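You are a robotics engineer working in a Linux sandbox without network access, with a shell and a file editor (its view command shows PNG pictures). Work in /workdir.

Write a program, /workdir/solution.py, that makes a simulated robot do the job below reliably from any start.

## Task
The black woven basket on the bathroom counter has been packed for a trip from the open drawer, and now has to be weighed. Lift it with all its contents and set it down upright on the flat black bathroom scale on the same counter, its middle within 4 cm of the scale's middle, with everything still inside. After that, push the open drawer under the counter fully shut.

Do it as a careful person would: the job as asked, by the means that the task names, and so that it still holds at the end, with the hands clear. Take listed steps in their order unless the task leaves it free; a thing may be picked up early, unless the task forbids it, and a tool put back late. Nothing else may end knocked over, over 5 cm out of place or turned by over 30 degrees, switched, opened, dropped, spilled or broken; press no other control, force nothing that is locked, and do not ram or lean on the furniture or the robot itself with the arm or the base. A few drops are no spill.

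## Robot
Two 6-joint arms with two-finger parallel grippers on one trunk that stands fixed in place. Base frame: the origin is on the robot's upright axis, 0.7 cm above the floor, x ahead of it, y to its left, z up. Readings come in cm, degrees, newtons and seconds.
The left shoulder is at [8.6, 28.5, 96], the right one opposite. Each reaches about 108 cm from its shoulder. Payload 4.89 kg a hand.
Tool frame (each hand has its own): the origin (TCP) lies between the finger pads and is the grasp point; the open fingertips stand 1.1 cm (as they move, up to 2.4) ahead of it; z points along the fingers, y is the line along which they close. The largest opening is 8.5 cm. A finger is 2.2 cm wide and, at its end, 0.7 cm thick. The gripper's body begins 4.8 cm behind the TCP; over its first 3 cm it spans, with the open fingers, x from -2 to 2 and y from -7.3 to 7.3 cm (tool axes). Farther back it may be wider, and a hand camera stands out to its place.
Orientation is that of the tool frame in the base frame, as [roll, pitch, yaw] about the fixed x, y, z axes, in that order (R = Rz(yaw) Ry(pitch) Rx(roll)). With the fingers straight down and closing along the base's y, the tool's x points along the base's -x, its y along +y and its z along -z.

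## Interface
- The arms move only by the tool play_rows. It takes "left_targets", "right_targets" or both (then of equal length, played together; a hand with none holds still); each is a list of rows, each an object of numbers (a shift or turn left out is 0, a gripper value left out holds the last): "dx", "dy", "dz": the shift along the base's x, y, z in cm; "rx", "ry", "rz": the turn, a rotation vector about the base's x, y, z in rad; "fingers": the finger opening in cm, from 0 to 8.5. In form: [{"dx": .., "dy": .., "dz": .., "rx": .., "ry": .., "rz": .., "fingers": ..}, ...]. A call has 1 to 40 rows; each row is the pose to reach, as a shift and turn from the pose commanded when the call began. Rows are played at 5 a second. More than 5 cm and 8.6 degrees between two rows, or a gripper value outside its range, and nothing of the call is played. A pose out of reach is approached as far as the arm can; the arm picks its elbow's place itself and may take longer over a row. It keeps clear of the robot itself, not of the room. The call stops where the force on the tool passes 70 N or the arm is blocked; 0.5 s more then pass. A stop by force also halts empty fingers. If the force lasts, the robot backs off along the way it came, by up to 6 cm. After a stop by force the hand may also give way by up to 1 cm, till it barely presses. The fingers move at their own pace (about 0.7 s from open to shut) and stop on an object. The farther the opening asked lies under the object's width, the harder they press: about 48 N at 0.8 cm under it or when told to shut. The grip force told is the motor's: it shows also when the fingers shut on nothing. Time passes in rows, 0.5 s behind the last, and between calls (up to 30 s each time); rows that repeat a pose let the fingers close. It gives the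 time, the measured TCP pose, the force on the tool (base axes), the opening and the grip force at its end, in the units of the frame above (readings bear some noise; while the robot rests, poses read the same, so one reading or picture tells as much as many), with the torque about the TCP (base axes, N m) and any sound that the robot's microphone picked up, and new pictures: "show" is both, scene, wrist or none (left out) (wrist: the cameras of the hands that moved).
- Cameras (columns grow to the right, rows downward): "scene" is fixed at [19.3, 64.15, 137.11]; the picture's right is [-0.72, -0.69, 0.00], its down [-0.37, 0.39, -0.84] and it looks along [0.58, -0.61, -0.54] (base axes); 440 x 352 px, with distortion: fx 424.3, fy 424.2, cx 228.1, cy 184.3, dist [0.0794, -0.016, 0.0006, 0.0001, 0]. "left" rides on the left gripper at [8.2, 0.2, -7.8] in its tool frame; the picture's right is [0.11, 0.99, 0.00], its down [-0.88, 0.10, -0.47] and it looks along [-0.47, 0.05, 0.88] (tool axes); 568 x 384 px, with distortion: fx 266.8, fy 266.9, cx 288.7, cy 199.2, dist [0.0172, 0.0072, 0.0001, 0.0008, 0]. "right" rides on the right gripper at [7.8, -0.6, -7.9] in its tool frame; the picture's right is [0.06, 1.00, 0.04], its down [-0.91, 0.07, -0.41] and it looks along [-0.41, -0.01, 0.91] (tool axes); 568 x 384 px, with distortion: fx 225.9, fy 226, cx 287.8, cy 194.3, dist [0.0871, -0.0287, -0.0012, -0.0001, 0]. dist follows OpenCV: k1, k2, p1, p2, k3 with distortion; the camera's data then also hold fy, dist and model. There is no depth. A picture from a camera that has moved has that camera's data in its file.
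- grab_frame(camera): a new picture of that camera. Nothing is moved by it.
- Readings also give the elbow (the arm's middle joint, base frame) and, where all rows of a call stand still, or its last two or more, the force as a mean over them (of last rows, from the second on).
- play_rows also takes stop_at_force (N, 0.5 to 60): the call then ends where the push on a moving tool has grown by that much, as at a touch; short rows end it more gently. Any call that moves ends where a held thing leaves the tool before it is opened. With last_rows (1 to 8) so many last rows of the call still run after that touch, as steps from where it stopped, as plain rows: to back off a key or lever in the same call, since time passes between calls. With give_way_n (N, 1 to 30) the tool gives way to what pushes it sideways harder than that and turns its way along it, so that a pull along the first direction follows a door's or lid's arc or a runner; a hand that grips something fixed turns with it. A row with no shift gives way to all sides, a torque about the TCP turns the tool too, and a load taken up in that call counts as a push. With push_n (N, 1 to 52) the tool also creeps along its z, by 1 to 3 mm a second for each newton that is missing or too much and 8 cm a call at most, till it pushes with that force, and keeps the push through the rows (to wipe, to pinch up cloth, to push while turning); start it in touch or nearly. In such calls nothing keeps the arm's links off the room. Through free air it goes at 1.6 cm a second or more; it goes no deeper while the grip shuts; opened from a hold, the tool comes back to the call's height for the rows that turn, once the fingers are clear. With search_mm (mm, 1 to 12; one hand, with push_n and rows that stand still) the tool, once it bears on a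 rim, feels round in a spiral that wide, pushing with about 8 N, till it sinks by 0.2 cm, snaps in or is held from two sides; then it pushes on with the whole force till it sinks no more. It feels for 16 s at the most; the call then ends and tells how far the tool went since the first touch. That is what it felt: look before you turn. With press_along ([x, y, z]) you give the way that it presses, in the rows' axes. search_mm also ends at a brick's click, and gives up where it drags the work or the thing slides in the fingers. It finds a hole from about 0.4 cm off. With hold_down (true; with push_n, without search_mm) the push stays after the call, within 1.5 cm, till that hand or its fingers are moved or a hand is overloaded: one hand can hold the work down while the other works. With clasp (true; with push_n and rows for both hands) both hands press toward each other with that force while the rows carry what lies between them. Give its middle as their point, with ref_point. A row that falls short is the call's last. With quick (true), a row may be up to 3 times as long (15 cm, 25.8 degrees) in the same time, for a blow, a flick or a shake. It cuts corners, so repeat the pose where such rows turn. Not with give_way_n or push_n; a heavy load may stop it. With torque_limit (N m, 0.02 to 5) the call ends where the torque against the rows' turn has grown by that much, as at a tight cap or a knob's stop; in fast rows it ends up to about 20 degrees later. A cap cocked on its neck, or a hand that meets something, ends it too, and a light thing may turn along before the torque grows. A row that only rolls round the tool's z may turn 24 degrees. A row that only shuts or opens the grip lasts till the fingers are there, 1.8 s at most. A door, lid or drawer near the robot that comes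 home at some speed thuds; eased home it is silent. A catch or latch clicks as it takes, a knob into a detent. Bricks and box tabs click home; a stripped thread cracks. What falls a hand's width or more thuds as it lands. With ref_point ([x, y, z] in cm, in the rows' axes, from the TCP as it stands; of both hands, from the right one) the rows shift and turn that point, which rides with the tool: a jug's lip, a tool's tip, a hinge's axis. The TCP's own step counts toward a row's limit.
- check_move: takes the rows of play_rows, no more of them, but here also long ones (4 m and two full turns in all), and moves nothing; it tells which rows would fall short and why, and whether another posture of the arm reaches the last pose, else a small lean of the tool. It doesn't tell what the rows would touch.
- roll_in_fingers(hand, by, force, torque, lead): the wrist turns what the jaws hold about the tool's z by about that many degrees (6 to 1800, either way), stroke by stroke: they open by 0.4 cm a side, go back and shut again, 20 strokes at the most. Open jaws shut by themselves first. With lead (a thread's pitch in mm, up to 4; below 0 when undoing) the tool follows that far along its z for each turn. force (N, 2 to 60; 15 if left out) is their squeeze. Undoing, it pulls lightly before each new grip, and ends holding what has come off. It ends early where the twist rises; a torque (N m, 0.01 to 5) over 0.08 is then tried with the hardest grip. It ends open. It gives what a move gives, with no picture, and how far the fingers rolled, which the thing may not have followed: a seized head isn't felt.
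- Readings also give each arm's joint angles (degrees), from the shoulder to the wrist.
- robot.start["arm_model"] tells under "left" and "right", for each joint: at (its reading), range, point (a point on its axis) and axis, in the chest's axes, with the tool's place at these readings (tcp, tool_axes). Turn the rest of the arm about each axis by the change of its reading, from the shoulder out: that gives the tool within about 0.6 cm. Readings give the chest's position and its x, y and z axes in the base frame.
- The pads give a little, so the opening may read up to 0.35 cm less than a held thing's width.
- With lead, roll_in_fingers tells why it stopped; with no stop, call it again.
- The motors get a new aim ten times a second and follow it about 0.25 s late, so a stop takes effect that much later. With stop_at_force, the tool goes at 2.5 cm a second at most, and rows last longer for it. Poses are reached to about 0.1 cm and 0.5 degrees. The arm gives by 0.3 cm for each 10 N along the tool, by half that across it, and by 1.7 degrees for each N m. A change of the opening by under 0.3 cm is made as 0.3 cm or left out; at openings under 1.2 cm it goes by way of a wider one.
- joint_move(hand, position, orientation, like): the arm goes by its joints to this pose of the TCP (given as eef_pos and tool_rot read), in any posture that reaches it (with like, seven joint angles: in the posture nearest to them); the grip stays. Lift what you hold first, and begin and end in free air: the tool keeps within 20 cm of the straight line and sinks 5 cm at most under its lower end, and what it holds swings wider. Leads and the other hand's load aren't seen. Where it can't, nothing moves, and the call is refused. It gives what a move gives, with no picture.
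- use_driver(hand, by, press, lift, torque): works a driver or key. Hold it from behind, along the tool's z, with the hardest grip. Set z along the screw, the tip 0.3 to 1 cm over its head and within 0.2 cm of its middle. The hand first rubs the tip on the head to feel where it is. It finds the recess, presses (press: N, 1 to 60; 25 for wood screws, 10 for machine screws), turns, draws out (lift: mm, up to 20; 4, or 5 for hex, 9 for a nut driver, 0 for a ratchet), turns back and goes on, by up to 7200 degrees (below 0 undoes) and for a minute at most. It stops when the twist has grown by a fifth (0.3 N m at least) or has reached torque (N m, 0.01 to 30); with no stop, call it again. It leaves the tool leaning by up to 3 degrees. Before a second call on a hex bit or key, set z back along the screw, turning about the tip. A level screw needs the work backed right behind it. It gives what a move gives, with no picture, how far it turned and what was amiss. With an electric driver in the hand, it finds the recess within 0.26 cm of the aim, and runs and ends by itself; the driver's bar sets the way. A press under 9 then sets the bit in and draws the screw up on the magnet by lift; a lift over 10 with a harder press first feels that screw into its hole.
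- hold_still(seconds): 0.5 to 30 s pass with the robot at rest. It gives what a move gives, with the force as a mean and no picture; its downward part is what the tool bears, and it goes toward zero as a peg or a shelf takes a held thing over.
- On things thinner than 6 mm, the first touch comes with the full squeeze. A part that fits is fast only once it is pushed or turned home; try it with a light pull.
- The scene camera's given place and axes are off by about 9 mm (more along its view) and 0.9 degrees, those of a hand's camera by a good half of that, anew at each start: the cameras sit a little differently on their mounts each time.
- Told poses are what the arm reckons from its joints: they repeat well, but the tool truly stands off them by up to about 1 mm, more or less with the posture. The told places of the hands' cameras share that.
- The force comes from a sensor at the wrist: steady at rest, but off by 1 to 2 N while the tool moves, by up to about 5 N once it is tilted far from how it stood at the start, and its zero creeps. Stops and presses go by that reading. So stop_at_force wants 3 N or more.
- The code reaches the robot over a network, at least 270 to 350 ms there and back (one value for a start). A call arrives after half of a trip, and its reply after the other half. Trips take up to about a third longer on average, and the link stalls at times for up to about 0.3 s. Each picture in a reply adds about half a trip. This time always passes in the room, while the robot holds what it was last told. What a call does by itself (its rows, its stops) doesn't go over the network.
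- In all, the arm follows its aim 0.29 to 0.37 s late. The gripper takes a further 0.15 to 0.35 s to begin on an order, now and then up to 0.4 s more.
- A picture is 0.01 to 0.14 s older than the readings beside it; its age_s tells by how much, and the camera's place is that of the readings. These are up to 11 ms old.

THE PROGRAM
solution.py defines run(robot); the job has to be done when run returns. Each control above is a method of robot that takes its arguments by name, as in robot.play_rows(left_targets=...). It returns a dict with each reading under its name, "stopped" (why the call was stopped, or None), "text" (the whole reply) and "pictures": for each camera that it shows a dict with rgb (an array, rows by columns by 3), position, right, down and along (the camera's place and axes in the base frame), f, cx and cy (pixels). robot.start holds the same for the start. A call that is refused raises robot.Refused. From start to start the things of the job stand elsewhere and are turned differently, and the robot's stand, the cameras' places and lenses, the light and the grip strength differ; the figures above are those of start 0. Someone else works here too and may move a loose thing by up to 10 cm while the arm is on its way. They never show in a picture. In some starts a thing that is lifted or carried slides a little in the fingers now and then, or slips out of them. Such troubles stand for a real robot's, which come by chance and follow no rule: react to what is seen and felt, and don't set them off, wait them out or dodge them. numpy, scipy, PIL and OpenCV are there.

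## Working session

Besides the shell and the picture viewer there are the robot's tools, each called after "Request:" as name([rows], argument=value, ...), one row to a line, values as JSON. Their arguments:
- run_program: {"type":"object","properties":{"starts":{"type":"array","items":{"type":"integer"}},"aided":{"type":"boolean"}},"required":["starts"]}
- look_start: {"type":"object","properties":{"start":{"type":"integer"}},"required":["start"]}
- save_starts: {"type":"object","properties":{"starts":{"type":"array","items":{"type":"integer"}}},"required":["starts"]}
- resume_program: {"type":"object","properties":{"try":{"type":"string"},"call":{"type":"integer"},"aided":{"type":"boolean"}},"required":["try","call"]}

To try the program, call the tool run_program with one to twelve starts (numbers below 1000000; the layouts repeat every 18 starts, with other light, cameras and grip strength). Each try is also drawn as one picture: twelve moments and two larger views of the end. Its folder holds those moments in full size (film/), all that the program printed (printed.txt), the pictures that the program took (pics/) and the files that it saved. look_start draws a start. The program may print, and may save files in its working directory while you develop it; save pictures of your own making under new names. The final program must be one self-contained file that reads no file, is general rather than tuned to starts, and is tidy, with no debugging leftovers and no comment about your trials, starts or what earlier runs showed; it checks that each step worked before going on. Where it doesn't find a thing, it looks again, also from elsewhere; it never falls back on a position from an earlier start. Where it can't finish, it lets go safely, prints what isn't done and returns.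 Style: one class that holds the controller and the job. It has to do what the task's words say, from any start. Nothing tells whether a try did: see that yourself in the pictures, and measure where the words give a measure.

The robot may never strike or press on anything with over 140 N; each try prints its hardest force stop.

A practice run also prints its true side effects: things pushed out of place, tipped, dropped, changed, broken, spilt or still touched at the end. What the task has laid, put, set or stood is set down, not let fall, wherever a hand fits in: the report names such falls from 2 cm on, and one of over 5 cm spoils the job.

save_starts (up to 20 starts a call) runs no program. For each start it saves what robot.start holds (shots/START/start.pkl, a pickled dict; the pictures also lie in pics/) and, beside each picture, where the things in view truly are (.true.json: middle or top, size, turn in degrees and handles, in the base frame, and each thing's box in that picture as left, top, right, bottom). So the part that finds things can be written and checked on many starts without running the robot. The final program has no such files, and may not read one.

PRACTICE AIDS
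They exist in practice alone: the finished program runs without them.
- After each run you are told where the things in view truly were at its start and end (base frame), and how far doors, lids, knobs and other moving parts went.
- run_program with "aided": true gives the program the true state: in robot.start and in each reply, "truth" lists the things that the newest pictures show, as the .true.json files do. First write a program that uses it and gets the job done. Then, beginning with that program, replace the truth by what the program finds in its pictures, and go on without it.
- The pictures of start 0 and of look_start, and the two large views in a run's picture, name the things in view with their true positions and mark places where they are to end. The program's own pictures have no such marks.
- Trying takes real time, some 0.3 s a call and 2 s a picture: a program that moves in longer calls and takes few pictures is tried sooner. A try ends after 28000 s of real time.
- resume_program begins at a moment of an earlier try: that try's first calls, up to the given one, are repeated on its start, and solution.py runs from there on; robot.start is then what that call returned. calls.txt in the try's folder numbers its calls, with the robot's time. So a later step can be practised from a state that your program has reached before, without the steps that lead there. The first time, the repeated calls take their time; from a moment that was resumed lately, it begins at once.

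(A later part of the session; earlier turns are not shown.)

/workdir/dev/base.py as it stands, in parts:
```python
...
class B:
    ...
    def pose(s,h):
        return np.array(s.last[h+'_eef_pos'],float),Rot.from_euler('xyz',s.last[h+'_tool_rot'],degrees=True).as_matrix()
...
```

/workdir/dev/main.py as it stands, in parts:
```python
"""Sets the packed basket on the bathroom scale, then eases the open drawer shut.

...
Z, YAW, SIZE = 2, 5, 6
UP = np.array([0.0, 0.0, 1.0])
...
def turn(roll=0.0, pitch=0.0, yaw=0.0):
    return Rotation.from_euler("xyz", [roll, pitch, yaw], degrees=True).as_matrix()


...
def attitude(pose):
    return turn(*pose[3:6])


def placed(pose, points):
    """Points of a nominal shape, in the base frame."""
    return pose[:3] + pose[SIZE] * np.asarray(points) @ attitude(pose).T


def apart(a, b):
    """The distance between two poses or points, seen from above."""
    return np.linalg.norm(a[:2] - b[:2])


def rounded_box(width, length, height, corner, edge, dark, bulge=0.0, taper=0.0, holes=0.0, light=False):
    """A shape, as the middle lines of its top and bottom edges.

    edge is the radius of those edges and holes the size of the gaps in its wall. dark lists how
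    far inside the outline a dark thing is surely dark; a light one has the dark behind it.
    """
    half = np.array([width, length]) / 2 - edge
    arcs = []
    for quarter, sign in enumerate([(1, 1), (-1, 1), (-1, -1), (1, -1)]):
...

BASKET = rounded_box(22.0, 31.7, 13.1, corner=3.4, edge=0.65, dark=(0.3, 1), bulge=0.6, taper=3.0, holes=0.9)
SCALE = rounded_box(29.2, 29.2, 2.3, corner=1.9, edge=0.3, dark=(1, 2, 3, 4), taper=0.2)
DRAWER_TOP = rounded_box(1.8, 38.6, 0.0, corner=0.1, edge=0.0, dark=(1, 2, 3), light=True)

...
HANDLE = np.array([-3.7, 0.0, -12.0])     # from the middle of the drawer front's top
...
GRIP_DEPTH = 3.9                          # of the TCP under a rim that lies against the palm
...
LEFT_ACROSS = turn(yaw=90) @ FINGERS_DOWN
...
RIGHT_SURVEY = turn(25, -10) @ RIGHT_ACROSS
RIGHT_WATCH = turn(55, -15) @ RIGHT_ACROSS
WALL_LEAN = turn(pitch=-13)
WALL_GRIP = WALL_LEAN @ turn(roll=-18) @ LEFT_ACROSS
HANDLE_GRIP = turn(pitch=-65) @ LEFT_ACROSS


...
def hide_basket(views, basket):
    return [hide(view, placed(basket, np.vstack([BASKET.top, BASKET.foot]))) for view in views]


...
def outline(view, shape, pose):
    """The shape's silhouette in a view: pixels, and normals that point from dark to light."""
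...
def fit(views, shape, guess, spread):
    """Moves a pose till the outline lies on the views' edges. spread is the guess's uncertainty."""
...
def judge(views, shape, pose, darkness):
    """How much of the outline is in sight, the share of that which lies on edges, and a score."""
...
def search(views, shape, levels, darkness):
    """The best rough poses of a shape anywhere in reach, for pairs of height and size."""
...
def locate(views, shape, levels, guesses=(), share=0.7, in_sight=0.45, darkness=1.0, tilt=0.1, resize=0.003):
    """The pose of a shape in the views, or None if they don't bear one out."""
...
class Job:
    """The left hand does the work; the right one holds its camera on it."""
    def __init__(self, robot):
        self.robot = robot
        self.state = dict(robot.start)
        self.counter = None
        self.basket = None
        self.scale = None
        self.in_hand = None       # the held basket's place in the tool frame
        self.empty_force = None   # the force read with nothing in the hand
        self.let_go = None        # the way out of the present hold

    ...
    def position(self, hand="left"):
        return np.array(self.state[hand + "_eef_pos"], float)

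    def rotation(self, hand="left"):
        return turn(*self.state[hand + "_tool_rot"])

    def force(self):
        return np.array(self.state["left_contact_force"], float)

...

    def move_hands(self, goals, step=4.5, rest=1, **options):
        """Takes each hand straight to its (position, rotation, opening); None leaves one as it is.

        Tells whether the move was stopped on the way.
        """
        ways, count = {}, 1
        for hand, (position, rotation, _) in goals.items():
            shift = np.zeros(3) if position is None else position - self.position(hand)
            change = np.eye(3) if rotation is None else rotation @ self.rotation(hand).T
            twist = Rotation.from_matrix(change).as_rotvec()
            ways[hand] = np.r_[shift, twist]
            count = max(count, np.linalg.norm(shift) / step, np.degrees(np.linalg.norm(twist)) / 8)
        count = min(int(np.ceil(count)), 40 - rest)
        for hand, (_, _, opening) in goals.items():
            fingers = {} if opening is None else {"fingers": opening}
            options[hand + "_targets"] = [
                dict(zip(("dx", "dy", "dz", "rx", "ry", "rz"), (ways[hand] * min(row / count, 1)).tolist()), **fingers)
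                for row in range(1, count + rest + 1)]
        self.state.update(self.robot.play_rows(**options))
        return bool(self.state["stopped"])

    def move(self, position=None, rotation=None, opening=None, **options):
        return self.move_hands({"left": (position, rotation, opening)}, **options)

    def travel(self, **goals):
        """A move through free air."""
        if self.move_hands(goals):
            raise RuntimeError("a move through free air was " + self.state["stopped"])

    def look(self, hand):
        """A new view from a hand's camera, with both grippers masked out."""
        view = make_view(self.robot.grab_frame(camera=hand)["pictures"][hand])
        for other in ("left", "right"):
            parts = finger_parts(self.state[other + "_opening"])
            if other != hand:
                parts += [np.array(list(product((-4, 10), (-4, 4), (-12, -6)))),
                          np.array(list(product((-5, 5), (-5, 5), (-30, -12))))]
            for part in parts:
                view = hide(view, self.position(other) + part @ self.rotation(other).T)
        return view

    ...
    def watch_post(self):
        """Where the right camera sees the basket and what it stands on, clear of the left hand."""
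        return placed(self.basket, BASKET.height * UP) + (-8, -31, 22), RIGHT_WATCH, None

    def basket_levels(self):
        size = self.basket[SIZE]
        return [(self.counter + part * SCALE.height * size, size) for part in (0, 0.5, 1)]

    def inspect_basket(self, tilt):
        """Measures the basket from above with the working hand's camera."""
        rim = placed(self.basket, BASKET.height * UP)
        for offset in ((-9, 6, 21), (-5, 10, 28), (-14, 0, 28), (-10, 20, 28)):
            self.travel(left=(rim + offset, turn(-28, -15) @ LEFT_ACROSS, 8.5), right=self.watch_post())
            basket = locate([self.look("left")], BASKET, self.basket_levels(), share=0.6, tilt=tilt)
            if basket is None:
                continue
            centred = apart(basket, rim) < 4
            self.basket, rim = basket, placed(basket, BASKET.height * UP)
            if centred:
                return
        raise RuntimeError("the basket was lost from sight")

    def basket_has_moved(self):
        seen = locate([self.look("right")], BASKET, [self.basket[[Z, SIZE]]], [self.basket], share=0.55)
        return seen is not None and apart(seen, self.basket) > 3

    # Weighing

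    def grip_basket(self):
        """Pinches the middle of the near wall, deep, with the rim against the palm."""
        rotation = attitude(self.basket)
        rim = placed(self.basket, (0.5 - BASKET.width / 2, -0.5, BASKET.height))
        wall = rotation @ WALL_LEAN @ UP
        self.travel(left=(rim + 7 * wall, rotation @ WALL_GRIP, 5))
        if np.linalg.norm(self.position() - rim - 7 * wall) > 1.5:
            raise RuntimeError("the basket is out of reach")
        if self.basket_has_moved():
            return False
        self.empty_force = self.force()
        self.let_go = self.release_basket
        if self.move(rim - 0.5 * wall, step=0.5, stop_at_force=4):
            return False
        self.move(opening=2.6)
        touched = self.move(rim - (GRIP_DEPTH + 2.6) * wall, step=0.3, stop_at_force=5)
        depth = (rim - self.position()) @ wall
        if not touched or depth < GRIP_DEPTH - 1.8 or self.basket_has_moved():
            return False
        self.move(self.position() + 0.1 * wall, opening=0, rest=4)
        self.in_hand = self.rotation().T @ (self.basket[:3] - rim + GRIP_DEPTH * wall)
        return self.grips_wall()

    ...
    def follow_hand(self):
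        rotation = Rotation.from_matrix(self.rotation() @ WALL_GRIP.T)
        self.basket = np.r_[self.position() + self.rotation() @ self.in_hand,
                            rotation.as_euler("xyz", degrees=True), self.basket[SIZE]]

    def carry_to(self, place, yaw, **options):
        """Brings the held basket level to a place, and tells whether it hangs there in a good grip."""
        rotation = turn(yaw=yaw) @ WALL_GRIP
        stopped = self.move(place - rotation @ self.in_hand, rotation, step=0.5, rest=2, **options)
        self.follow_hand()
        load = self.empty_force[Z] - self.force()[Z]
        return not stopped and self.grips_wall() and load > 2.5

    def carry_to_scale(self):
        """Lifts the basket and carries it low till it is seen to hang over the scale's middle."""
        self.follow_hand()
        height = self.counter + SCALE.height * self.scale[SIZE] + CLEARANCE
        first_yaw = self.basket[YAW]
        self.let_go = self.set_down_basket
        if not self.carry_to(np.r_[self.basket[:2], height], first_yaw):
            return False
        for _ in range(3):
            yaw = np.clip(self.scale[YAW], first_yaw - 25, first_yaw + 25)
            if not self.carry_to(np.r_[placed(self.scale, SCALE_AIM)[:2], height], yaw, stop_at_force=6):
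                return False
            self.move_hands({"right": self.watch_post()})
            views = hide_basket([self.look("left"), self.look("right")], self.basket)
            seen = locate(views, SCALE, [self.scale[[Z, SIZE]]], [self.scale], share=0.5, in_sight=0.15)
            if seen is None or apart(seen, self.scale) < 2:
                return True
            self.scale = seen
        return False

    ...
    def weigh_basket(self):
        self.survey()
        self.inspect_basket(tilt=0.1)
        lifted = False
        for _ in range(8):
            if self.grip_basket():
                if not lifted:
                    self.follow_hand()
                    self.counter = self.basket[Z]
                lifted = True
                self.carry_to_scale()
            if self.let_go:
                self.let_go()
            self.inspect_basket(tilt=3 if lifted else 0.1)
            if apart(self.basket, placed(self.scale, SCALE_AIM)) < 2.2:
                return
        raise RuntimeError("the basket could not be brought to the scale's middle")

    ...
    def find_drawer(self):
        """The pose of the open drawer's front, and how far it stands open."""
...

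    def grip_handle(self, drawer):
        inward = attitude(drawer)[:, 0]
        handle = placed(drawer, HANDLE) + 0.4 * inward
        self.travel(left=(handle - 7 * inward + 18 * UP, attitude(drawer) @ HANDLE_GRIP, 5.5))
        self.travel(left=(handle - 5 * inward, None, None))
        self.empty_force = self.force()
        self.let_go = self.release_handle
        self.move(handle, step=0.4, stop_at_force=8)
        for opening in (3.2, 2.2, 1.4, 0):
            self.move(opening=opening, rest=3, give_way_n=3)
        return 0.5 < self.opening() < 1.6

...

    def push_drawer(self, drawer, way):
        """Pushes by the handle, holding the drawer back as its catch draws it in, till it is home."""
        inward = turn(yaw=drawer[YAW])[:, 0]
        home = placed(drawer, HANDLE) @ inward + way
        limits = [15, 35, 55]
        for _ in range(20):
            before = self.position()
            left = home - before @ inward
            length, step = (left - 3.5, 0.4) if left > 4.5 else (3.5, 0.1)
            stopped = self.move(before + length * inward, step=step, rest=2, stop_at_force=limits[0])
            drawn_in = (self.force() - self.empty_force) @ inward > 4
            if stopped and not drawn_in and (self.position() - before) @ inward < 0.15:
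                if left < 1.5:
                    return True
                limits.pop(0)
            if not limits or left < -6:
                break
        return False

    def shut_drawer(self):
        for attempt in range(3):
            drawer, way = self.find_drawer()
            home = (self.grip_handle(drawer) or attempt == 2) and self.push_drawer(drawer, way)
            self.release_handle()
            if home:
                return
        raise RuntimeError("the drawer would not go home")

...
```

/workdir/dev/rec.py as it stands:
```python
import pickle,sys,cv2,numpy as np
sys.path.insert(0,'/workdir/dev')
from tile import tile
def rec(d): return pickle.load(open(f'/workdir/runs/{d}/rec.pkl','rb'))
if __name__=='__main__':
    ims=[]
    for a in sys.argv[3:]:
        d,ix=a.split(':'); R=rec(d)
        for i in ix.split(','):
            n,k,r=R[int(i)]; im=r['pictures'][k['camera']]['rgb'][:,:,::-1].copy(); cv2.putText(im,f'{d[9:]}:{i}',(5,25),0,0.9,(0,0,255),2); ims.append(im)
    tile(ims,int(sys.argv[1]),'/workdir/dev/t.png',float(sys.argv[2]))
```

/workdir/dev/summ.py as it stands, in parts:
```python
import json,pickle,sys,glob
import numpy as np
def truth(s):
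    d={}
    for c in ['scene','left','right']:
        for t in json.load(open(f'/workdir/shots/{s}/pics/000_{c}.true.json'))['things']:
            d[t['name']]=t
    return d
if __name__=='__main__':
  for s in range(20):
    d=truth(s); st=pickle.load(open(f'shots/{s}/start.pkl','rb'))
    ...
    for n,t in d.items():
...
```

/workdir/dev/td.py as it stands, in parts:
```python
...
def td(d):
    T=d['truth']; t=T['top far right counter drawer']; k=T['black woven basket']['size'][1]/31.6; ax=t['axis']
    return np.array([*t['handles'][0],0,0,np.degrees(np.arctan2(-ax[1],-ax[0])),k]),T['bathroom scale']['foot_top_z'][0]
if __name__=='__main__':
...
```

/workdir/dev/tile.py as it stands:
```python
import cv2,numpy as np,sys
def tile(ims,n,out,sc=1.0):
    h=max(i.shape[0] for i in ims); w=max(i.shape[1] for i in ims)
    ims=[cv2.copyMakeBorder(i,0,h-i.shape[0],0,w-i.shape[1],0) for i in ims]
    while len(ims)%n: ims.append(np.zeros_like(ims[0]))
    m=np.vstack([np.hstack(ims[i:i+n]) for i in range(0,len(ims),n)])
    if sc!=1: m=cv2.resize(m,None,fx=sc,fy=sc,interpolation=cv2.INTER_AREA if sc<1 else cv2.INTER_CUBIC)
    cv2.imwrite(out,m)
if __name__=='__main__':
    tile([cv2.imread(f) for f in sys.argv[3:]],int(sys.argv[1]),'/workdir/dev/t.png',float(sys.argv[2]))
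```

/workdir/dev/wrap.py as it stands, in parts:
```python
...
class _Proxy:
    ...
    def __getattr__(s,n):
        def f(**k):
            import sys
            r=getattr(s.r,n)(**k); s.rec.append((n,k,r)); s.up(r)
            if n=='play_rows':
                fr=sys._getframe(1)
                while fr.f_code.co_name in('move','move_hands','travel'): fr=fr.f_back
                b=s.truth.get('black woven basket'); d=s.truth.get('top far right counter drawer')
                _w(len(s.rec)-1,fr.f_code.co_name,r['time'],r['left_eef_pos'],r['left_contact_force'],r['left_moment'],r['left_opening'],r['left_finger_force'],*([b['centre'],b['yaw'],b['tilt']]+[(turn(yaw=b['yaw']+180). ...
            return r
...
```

```bash
cd /workdir && cat > dev/ts.py <<'EOF'
import sys,glob,os; sys.path.insert(0,'/workdir/dev')
import main as m, numpy as np, cv2
from main import *
from rec import rec
from summ import truth
from tile import tile
np.set_printoptions(precision=1,suppress=True,linewidth=200)
class Fake:
    def __init__(s,R,i):
        s.start={}
        for n,k,r in R[:i]:
            if n in('start','play_rows'): s.start.update(r)
        s.r=R[i][2]
    def grab_frame(s,camera): return s.r
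def view(R,i): return Job(Fake(R,i)).look(R[i][1]['camera'])
def with_display(shape,n=3):
    d=rounded_box(3.1,6.6,shape.top[0,2],corner=0.3,edge=0,dark=(1,),light=True)
    ring=d.top[::n]+(-10.65,0,0.3)
    return Record(**{**vars(shape),'top':np.vstack([shape.top,ring]),'foot':np.vstack([shape.foot,ring]),'tangent':np.vstack([shape.tangent,d.tangent[::n]])})
if __name__=='__main__':
  S2=with_display(SCALE); ims=[]
  for d in sorted(glob.glob('/workdir/runs/01[12]_*')):
    d=os.path.basename(d); s=int(d.split('start')[1]); R=rec(d); T=truth(s%18)
    t=T['bathroom scale']; tp=np.r_[t['centre'][:2],t['foot_top_z'][0]]
    L=open(f'/workdir/runs/{d}/log.txt').read().split('\n')
    b0=np.array(eval(L[3][L[3].index('['):L[3].index(']')+1]))
    ih=[int(l.split()[0]) for l in L if ' carry_to_scale ' in l][0]
    j=Job(Fake(R,ih+1)); k=b0[SIZE]
    Rb=j.rotation()@WALL_GRIP.T; b=np.r_[j.position()+GRIP_DEPTH*Rb@WALL_LEAN@UP-k*Rb@np.array((0.5-BASKET.width/2,-0.5,BASKET.height)),Rotation.from_matrix(Rb).as_euler('xyz',degrees=True),k]
    out=[]
    for S in (SCALE,S2):
        sv=locate(hide_basket([view(R,3),view(R,6)],b0),S,[b0[[Z,SIZE]]],darkness=0.3)
        vs=hide_basket([view(R,ih+1),view(R,ih+2)],b)
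        hv=locate(vs,S,[sv[[Z,SIZE]]],[sv],share=0.5,in_sight=0.15)
        h2=locate(vs,S,[sv[[Z,SIZE]]],[sv+[4,-5,0,0,0,0,0]],share=0.5,in_sight=0.15)
        out+=[sv[:3]-tp,hv[:3]-tp,'%.2f'%judge(vs,S,hv,1).share,None if h2 is None else h2[:2]-tp[:2],'|']
    print(d,*out)
    for i,v in zip((ih+1,),vs):
        im=R[i][2]['pictures'][R[i][1]['camera']]['rgb'][:,:,::-1].copy(); im[v.usable<.5]//=2
        for p in outline(v,S2,hv)[0]: cv2.circle(im,tuple(np.int32(p).tolist()),2,(0,0,255),-1)
        cv2.putText(im,str(s),(5,25),0,0.9,(0,255,255),2); ims.append(im)
  tile(ims,4,'/workdir/dev/t.png',0.7)
EOF
python3 dev/ts.py
```

```text
011_start14 [ 0.9 -0.3 -0. ] [0.7 0.3 1.2] 0.90 [0.7 0.3] | [ 0.9 -0.3 -0. ] [0.7 0.3 1.2] 0.86 [0.7 0.3] |
011_start17 [-0.4  0.3 -0.7] [0.1 0.7 0.5] 0.98 [0.1 0.7] | [-0.3  0.3 -0.7] [0.1 0.7 0.5] 0.92 [0.1 0.7] |Traceback (most recent call last):
  File "/workdir/dev/ts.py", line 24, in <module>
    t=T['bathroom scale']; tp=np.r_[t['centre'][:2],t['foot_top_z'][0]]
      ~^^^^^^^^^^^^^^^^^^
KeyError: 'bathroom scale'
```

View /workdir/dev/t.png

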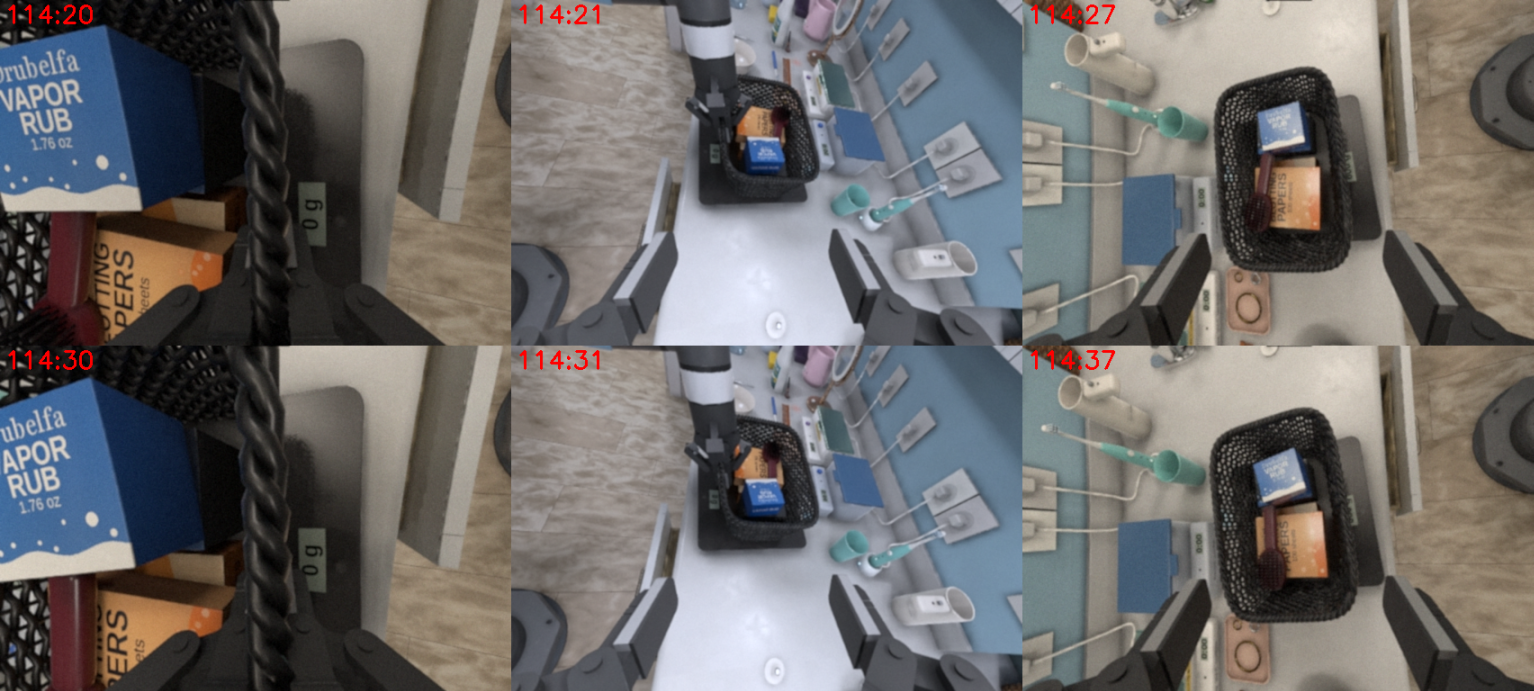

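```bash
cd /workdir && python3 - <<'EOF'
s=open('dev/ts.py').read()
s=s.replace("t=T['bathroom scale']; tp=np.r_[t['centre'][:2],t['foot_top_z'][0]]","t=T['bathroom scale pan']; kk=t['size'][0]/26.85; tp=np.array(t['top'])-kk*turn(yaw=t['yaw']+90)@[1.8,0,2.35]")
open('dev/ts.py','w').write(s)
EOF
python3 dev/ts.py
```

```text
011_start14 [ 0.9 -0.3 -0.1] [0.8 0.3 1.2] 0.90 [0.8 0.3] | [ 0.9 -0.3 -0.1] [0.7 0.3 1.1] 0.86 [0.7 0.3] |
011_start17 [-0.3  0.3 -0.6] [0.2 0.7 0.5] 0.98 [0.2 0.7] | [-0.2  0.3 -0.7] [0.2 0.7 0.5] 0.92 [0.2 0.7] |
011_start5 [ 0.3 -0.6 -0. ] [-4.3  1.4 -0.6] 0.85 [-4.3  1.4] | [ 0.4 -0.6 -0.1] [0.1 0.  0.3] 0.77 [0.1 0. ] |
011_start8 [ 0.5 -0.7  0.3] [-0.6  0.1  1. ] 0.69 [-0.6  0.1] | [ 0.6 -0.7  0.3] [ 0.3 -0.1  1. ] 0.71 [ 0.3 -0.1] |
012_start108 [ 0.5 -0.1 -0.5] [-1.1  0.7  1.4] 0.67 [-1.1  0.7] | [ 0.6 -0.1 -0.5] [-0.6  0.5  1.3] 0.60 [-0.6  0.5] |
012_start109 [-0.9  0.2  1.3] [-0.6  1.1  0.3] 0.80 [-0.5  0.7] | [-0.8  0.2  1.3] [-0.4  0.1  2.5] 0.81 [-0.4  0.1] |
012_start110 [-0.3 -0.3  0.4] [-2.   0.1  1.5] 0.80 [-2.   0.1] | [-0.2 -0.3  0.3] [0.  0.1 1.5] 0.76 [0.  0.1] |
012_start111 [ 0.1 -0.6  0.2] [-1.9 -0.   1.1] 0.81 [-1.9 -0. ] | [ 0.2 -0.6  0.1] [ 0.3 -0.4  0.7] 0.58 [ 0.3 -0.4] |
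012_start112 [-0.5 -0.1  0.5] [-0.2  0.7  2.1] 0.95 [-0.2  0.7] | [-0.4 -0.1  0.4] [-0.3  0.7  2. ] 0.88 [-0.3  0.7] |
012_start114 [-0.6 -0.3  0.8] [-0.3 -0.5  1.1] 0.94 [-0.3 -0.5] | [-0.5 -0.3  0.7] [-0.3 -0.5  1.1] 0.95 [-0.3 -0.5] |
012_start115 [ 0.   0.2 -0.7] [0.2 0.5 0.2] 0.87 [0.2 0.5] | [ 0.1  0.2 -0.7] [0.2 0.6 0.2] 0.84 [0.2 0.6] |
012_start117 [ 0.5 -0.9 -0.1] [ 0.1 -0.7 -0.6] 0.68 [ 0.1 -0.7] | [ 0.6 -0.9 -0.1] [ 0.5 -0.2 -0. ] 0.71 [ 0.5 -0.2] |
012_start118 [ 0.  -0.6  1. ] [-1.  -0.   1.4] 0.69 [-1. -0.] | [ 0.1 -0.6  0.9] [-0.2 -0.7  1.2] 0.78 [-0.2 -0.7] |
012_start119 [-0.  -0.2 -0.6] [-0.2  0.  -0.1] 0.92 [-0.2  0. ] | [-0.  -0.3 -0.6] [-0.2 -0.  -0.1] 0.91 [-0.2 -0. ] |
012_start120 [0.1 0.1 0.5] [-0.1 -0.1 -0. ] 0.97 [-0.1 -0.1] | [0.2 0.1 0.4] [ 0.1 -0.1  0.4] 0.94 [ 0.1 -0.1] |
012_start121 [ 0.3 -0.1  0.9] [-1.1  0.   1.9] 0.89 [-1.1  0. ] | [ 0.5 -0.1  0.8] [0.5 0.2 1.6] 0.78 [0.5 0.2] |
```

View /workdir/dev/t.png

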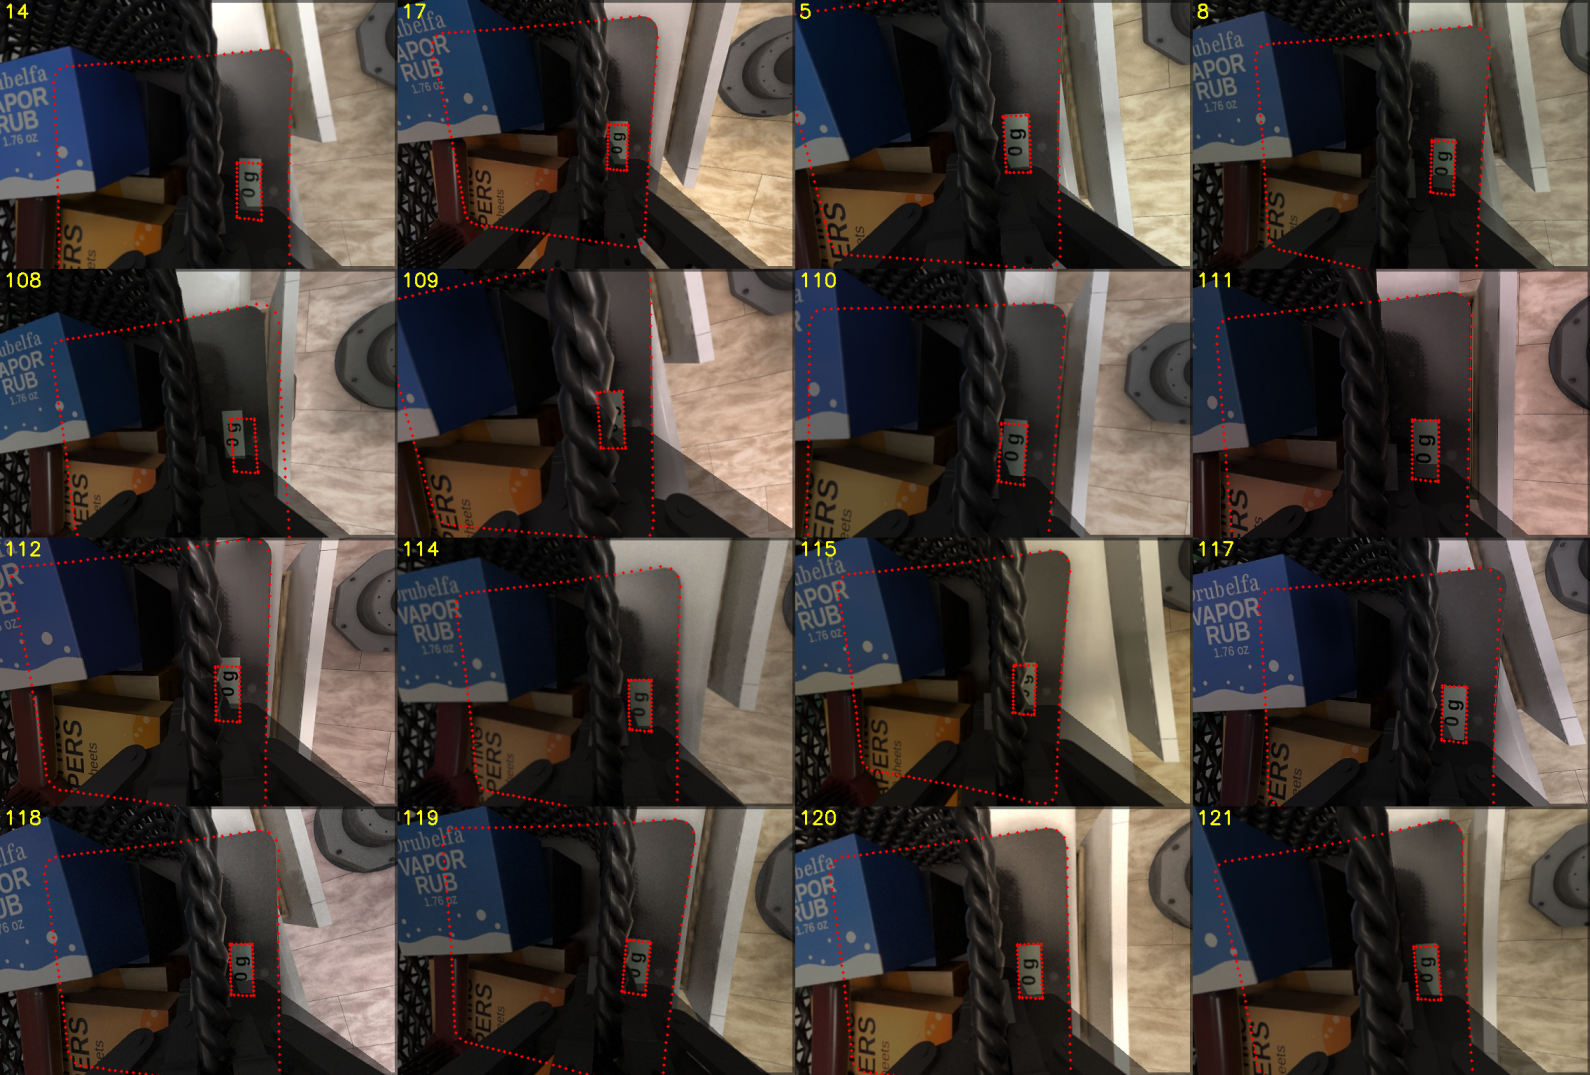

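```bash
cd /workdir && cat > dev/ts2.py <<'EOF'
from ts import *
S=with_display(SCALE); rng=np.random.default_rng(0)
for d in sorted(glob.glob('/workdir/runs/01[12]_*')):
    d=os.path.basename(d); s=int(d.split('start')[1]); R=rec(d)
    L=open(f'/workdir/runs/{d}/log.txt').read().split('\n')
    b0=np.array(eval(L[3][L[3].index('['):L[3].index(']')+1]))
    ih=[int(l.split()[0]) for l in L if ' carry_to_scale ' in l][0]
    j=Job(Fake(R,ih+1)); k=b0[SIZE]
    Rb=j.rotation()@WALL_GRIP.T; b=np.r_[j.position()+GRIP_DEPTH*Rb@WALL_LEAN@UP-k*Rb@np.array((0.5-BASKET.width/2,-0.5,BASKET.height)),Rotation.from_matrix(Rb).as_euler('xyz',degrees=True),k]
    sv=locate(hide_basket([view(R,3),view(R,6)],b0),S,[b0[[Z,SIZE]]],darkness=0.3)
    vs=hide_basket([view(R,ih+1),view(R,ih+2)],b); sp=[10,10,1.24,.1,.1,10,.003]
    for dk in (1,0.3):
        t=judge(vs,S,fit(vs,S,sv,sp),dk)
        c=[judge(vs,S,fit(vs,S,g,sp),dk) for g in search(vs,S,[sv[[Z,SIZE]]],dk)]
        o=[judge(vs,S,fit(vs,S,sv+np.r_[r*np.cos(a),r*np.sin(a),0,0,0,0,0],sp),dk) for r in (3,5,8) for a in np.arange(8)*np.pi/4]
        f=lambda c:sorted([(round(x.score,2).item(),round(x.share,2).item(),(x.pose[:2]-sv[:2]).round(1).tolist()) for x in c if apart(x.pose,t.pose)>1.8])[::-1][:2]
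        print(d,dk,'true %.2f %.2f'%(t.score,t.share),'search hit',sum(apart(x.pose,t.pose)<1.8 for x in c),f(c),'old',f(o))
EOF
cd dev && python3 ts2.py
```

```text
011_start14 1 true 0.26 0.86 search hit 5 [] old [(0.1, 0.63, [0.3, 4.3]), (0.07, 0.64, [0.5, 6.5])]
011_start14 0.3 true 0.29 0.86 search hit 5 [] old [(0.11, 0.63, [0.3, 4.3]), (0.08, 0.64, [0.5, 6.5])]
011_start17 1 true 0.29 0.92 search hit 5 [] old [(0.11, 0.69, [0.3, 4.7]), (0.09, 0.67, [0.2, 6.5])]
011_start17 0.3 true 0.30 0.92 search hit 5 [] old [(0.12, 0.69, [0.3, 4.7]), (0.12, 0.46, [0.4, -3.0])]
011_start5 1 true 0.19 0.76 search hit 3 [(0.07, 0.63, [-3.5, 5.1]), (0.07, 0.63, [-5.1, 2.0])] old [(0.07, 0.62, [-3.5, 4.1]), (0.07, 0.51, [0.3, 2.7])]
011_start5 0.3 true 0.20 0.76 search hit 1 [(0.14, 0.63, [-5.1, 2.0]), (0.14, 0.62, [-5.2, 1.7])] old [(0.12, 0.62, [-3.5, 4.1]), (0.12, 0.61, [-4.8, 2.2])]
011_start8 1 true 0.17 0.71 search hit 4 [(-0.01, 0.29, [-0.5, 5.7])] old [(0.03, 0.46, [0.5, 8.2]), (0.03, 0.45, [0.5, 4.3])]
011_start8 0.3 true 0.20 0.71 search hit 5 [] old [(0.04, 0.45, [0.5, 4.3]), (0.03, 0.49, [4.4, -0.4])]
012_start108 1 true 0.14 0.59 search hit 5 [] old [(0.04, 0.42, [-2.4, 0.6]), (0.02, 0.35, [4.1, 2.4])]
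012_start108 0.3 true 0.14 0.59 search hit 4 [(0.07, 0.41, [-1.1, -0.9])] old [(0.06, 0.42, [-2.4, 0.6]), (0.03, 0.35, [4.1, 2.4])]
012_start109 1 true 0.22 0.80 search hit 5 [] old [(0.07, 0.5, [0.9, 2.4]), (0.04, 0.44, [0.7, 7.8])]
012_start109 0.3 true 0.23 0.80 search hit 5 [] old [(0.07, 0.5, [0.9, 2.4]), (0.06, 0.58, [4.2, -1.1])]
012_start110 1 true 0.20 0.74 search hit 4 [(0.01, 0.46, [0.1, -1.7])] old [(0.15, 0.52, [-1.8, 0.4]), (0.12, 0.46, [-2.3, 1.0])]
012_start110 0.3 true 0.21 0.74 search hit 4 [(0.05, 0.46, [0.1, -1.7])] old [(0.16, 0.52, [-1.8, 0.4]), (0.13, 0.46, [-2.3, 1.0])]
012_start111 1 true 0.10 0.59 search hit 4 [(0.0, 0.38, [-1.0, 1.7])] old [(0.07, 0.53, [0.0, 2.8]), (0.06, 0.52, [-0.3, 3.1])]
012_start111 0.3 true 0.11 0.59 search hit 4 [(-0.01, 0.39, [0.1, -1.7])] old [(0.07, 0.53, [0.0, 2.8]), (0.07, 0.52, [-0.3, 3.1])]
012_start112 1 true 0.23 0.88 search hit 5 [] old [(0.1, 0.7, [-0.3, 4.1]), (0.05, 0.59, [-1.0, 8.0])]
012_start112 0.3 true 0.27 0.88 search hit 3 [(0.06, 0.47, [-4.4, -2.0]), (-0.05, 0.36, [-3.8, -2.6])] old [(0.12, 0.7, [-0.3, 4.1]), (0.08, 0.54, [-5.5, 4.9])]
012_start114 1 true 0.30 0.95 search hit 5 [] old [(0.09, 0.7, [-0.2, 3.0]), (0.08, 0.71, [-0.2, 3.6])]
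012_start114 0.3 true 0.34 0.95 search hit 5 [] old [(0.12, 0.55, [0.4, -2.2]), (0.1, 0.7, [-0.2, 3.0])]
012_start115 1 true 0.27 0.84 search hit 5 [] old [(0.11, 0.65, [0.4, 2.4]), (0.09, 0.71, [4.7, 0.4])]
012_start115 0.3 true 0.28 0.84 search hit 5 [] old [(0.12, 0.65, [0.4, 2.4]), (0.12, 0.56, [-0.1, -2.1])]
012_start117 1 true 0.21 0.71 search hit 5 [] old [(0.05, 0.54, [1.8, 4.1]), (-0.0, 0.35, [-1.9, 1.6])]
012_start117 0.3 true 0.21 0.71 search hit 5 [] old [(0.06, 0.54, [1.8, 4.1]), (0.04, 0.37, [-1.7, -2.7])]
012_start118 1 true 0.19 0.80 search hit 5 [] old [(0.04, 0.49, [0.5, 4.0]), (0.03, 0.4, [0.2, 8.2])]
012_start118 0.3 true 0.21 0.80 search hit 5 [] old [(0.05, 0.45, [-0.6, -2.2]), (0.04, 0.49, [0.5, 4.0])]
012_start119 1 true 0.32 0.91 search hit 5 [] old [(0.12, 0.62, [-0.0, 2.3]), (0.09, 0.58, [-0.1, 4.3])]
012_start119 0.3 true 0.34 0.91 search hit 5 [] old [(0.14, 0.62, [-0.0, 2.3]), (0.14, 0.51, [-0.3, -2.4])]
012_start120 1 true 0.42 0.94 search hit 5 [] old [(0.16, 0.67, [-0.1, 2.3]), (0.12, 0.67, [-0.3, 4.3])]
012_start120 0.3 true 0.44 0.94 search hit 5 [] old [(0.17, 0.67, [-0.1, 2.3]), (0.14, 0.53, [-5.4, -0.4])]
012_start121 1 true 0.18 0.78 search hit 4 [(0.04, 0.54, [-0.0, 2.3])] old [(0.04, 0.56, [-0.2, 2.5]), (0.04, 0.55, [4.1, 0.6])]
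012_start121 0.3 true 0.20 0.78 search hit 4 [(0.04, 0.49, [-0.3, -2.2])] old [(0.06, 0.56, [-0.2, 2.5]), (0.05, 0.55, [4.1, 0.6])]
```

```bash
cd /workdir/dev && cp main.py main_v1.py && python3 - <<'EOF'
s=open('main.py').read()
def rep(a,b):
    global s
    assert s.count(a)==1,(s.count(a),a)
    s=s.replace(a,b)

rep('''BASKET = rounded_box(22.0''','''def with_display(shape, width, length, x):
    """The shape with a light rectangle in its top added to the outline."""
    display = rounded_box(width, length, 0.0, corner=0.3, edge=0.0, dark=(1,), light=True)
    ring = display.top[::3] + (x, 0, shape.height)
    return Record(**{**vars(shape), "top": np.vstack([shape.top, ring]), "foot": np.vstack([shape.foot, ring]),
                     "tangent": np.vstack([shape.tangent, display.tangent[::3]])})


BASKET = rounded_box(22.0''')
rep('''SCALE = rounded_box(29.2, 29.2, 2.3, corner=1.9, edge=0.3, dark=(1, 2, 3, 4), taper=0.2)
''','''SCALE = with_display(rounded_box(29.2, 29.2, 2.3, corner=1.9, edge=0.3, dark=(1, 2, 3, 4), taper=0.2),
                     3.1, 6.6, x=-10.65)
''')
rep('''HANDLE_GRIP = turn(pitch=-65) @ LEFT_ACROSS
''','')
rep('''        self.in_hand = None ''','''        self.watched = None       # the basket's pose as the right camera last saw it
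        self.lifted = False       # once lifted, the basket may stand aslant on the scale's edge
        self.in_hand = None ''')

a=s.index("    def move_hands("); b=s.index("    def move(self")
s=s[:a]+'''    def way_to(self, position, rotation, hand="left"):
        """The shift and the rotation vector that lead to a pose; None leaves a part of it as it is."""
        shift = np.zeros(3) if position is None else position - self.position(hand)
        change = np.eye(3) if rotation is None else rotation @ self.rotation(hand).T
        return np.r_[shift, Rotation.from_matrix(change).as_rotvec()]

    def can_reach(self, *poses):
        rows = [as_row(self.way_to(position, rotation)) for position, rotation in poses]
        return "left hand would fall short" not in self.robot.check_move(left_targets=rows)

    def move_hands(self, goals, step=4.5, rest=1, **options):
        """Takes each hand straight to its (position, rotation, opening); tells whether it was stopped."""
        ways = {hand: self.way_to(position, rotation, hand) for hand, (position, rotation, _) in goals.items()}
        steps = [max(np.linalg.norm(way[:3]) / step, np.degrees(np.linalg.norm(way[3:])) / 8) for way in ways.values()]
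        count = int(np.clip(np.ceil(max(steps)), 1, 40 - rest))
        for hand, (_, _, opening) in goals.items():
            options[hand + "_targets"] = [as_row(ways[hand] * min(row / count, 1), opening)
                                          for row in range(1, count + rest + 1)]
        self.state.update(self.robot.play_rows(**options))
        return bool(self.state["stopped"])

'''+s[b:]
rep('''def rounded_box(width''','''def as_row(way, opening=None):
    """A shift and rotation vector, with a finger opening, as a row of a move."""
    row = dict(zip(("dx", "dy", "dz", "rx", "ry", "rz"), way.tolist()))
    return row if opening is None else {**row, "fingers": opening}


def rounded_box(width''')
rep('''    def look(self, hand):''','''    def reach(self, position, rotation, opening):
        """A move of the left hand through free air that has to arrive."""
        self.travel(left=(position, rotation, opening))
        missing = self.way_to(position, rotation)
        if np.linalg.norm(missing[:3]) > 1.5 or np.degrees(np.linalg.norm(missing[3:])) > 5:
            raise RuntimeError("the work is out of the arm's reach")

    def look(self, hand):''')

a=s.index("    def inspect_basket("); b=s.index("    # Weighing")
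s=s[:a]+'''    def basket_tilt(self):
        return 3.0 if self.lifted else 0.1

    def watch_basket(self, guess):
        """The basket's pose in the right camera, or the guess if it is hidden from there."""
        seen = locate([self.look("right")], BASKET, [guess[[Z, SIZE]]], [guess], share=0.55, tilt=self.basket_tilt())
        return guess if seen is None else seen

    def inspect_basket(self):
        """Measures the basket from above with the working hand's camera."""
        rim = placed(self.basket, BASKET.height * UP)
        for offset in ((-9, 6, 21), (-5, 10, 28), (-14, 0, 28), (-10, 20, 28)):
            self.travel(left=(rim + offset, LEFT_INSPECT, 8.5), right=self.watch_post())
            self.watched = self.watch_basket(self.basket)
            basket = locate([self.look("left")], BASKET, self.basket_levels(), share=0.6, tilt=self.basket_tilt())
            if basket is None:
                continue
            centred = apart(basket, rim) < 4
            self.basket, rim = basket, placed(basket, BASKET.height * UP)
            if centred:
                return
        raise RuntimeError("the basket was lost from sight")

    def basket_has_moved(self):
        return apart(self.watch_basket(self.watched), self.watched) > 2

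'''+s[b:]
rep('''RIGHT_WATCH = turn''','''LEFT_INSPECT = turn(-28, -15) @ LEFT_ACROSS
RIGHT_WATCH = turn''')
rep('''        self.travel(left=(rim + 7 * wall, rotation @ WALL_GRIP, 5))
        if np.linalg.norm(self.position() - rim - 7 * wall) > 1.5:
            raise RuntimeError("the basket is out of reach")
''','''        self.reach(rim + 7 * wall, rotation @ WALL_GRIP, 5)
''')
rep('''        self.inspect_basket(tilt=0.1)
        lifted = False
''','''        self.inspect_basket()
''')
rep('''                if not lifted:
                    self.follow_hand()
                    self.counter = self.basket[Z]
                lifted = True
                self.carry_to_scale()
''','''                self.carry_to_scale()
''')
rep('''        self.follow_hand()
        height = self.counter''','''        self.follow_hand()
        if not self.lifted:
            self.counter = self.basket[Z]
        self.lifted = True
        height = self.counter''')
rep("self.inspect_basket(tilt=3 if lifted else 0.1)","self.inspect_basket()")

a=s.index("    def grip_handle("); b=s.index("    def push_drawer(")
s=s[:a]+'''    def before_drawer(self):
        """Where the hand hangs in free air in front of the open drawer."""
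        rotation = attitude(self.drawer)
        return placed(self.drawer, HANDLE) + rotation @ (-11, 0, 8), rotation @ LEFT_ACROSS, 4.5

    def grip_handle(self):
        """Takes the handle's bar across, with the hand as level as the room before the robot allows."""
        rotation, handle = attitude(self.drawer), placed(self.drawer, HANDLE)
        self.reach(*self.before_drawer())
        for pitch in (65, 55, 47, 40):
            grip = rotation @ turn(pitch=-pitch) @ LEFT_ACROSS
            if self.can_reach((handle - 5.5 * grip[:, Z], grip), (handle, grip), (handle + 12 * rotation[:, 0], grip)):
                break
        self.reach(handle - 4.5 * grip[:, Z], grip, None)
        self.empty_force = self.force()
        self.let_go = self.release_handle
        self.move(handle + 0.3 * grip[:, Z], step=0.4, stop_at_force=6)
        for opening in (3.2, 2.2, 1.4, 0):
            self.move(opening=opening, rest=3, give_way_n=3)
        return 0.5 < self.opening() < 1.6

    def release_handle(self):
        self.let_go = None
        self.move(opening=3.5, rest=3, give_way_n=6)
        self.move(self.position() - 4.5 * self.rotation()[:, Z], step=0.5, stop_at_force=8)
        self.move(*self.before_drawer(), step=3)

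'''+s[b:]
rep('''    def push_drawer(self, drawer, way):''','''    def push_drawer(self, way):''')
rep('''turn(yaw=drawer[YAW])[:, 0]
        home = placed(drawer, HANDLE)''','''turn(yaw=self.drawer[YAW])[:, 0]
        home = placed(self.drawer, HANDLE)''')
rep('''            drawer, way = self.find_drawer()
            home = (self.grip_handle(drawer) or attempt == 2) and self.push_drawer(drawer, way)
''','''            self.drawer, way = self.find_drawer()
            home = self.grip_handle() and self.push_drawer(way)
''')
rep("for attempt in range(3):","for _ in range(3):")
rep('''        self.scale = None
''','''        self.scale = None
        self.drawer = None
''')
open('main.py','w').write(s)
w=open('wrap.py').read().replace("('move','move_hands','travel')","('move','move_hands','travel','reach')")
open('wrap.py','w').write(w)
EOF
cat main.py wrap.py > ../solution.py; python3 -c "import main"
```

```text
(no output)
```

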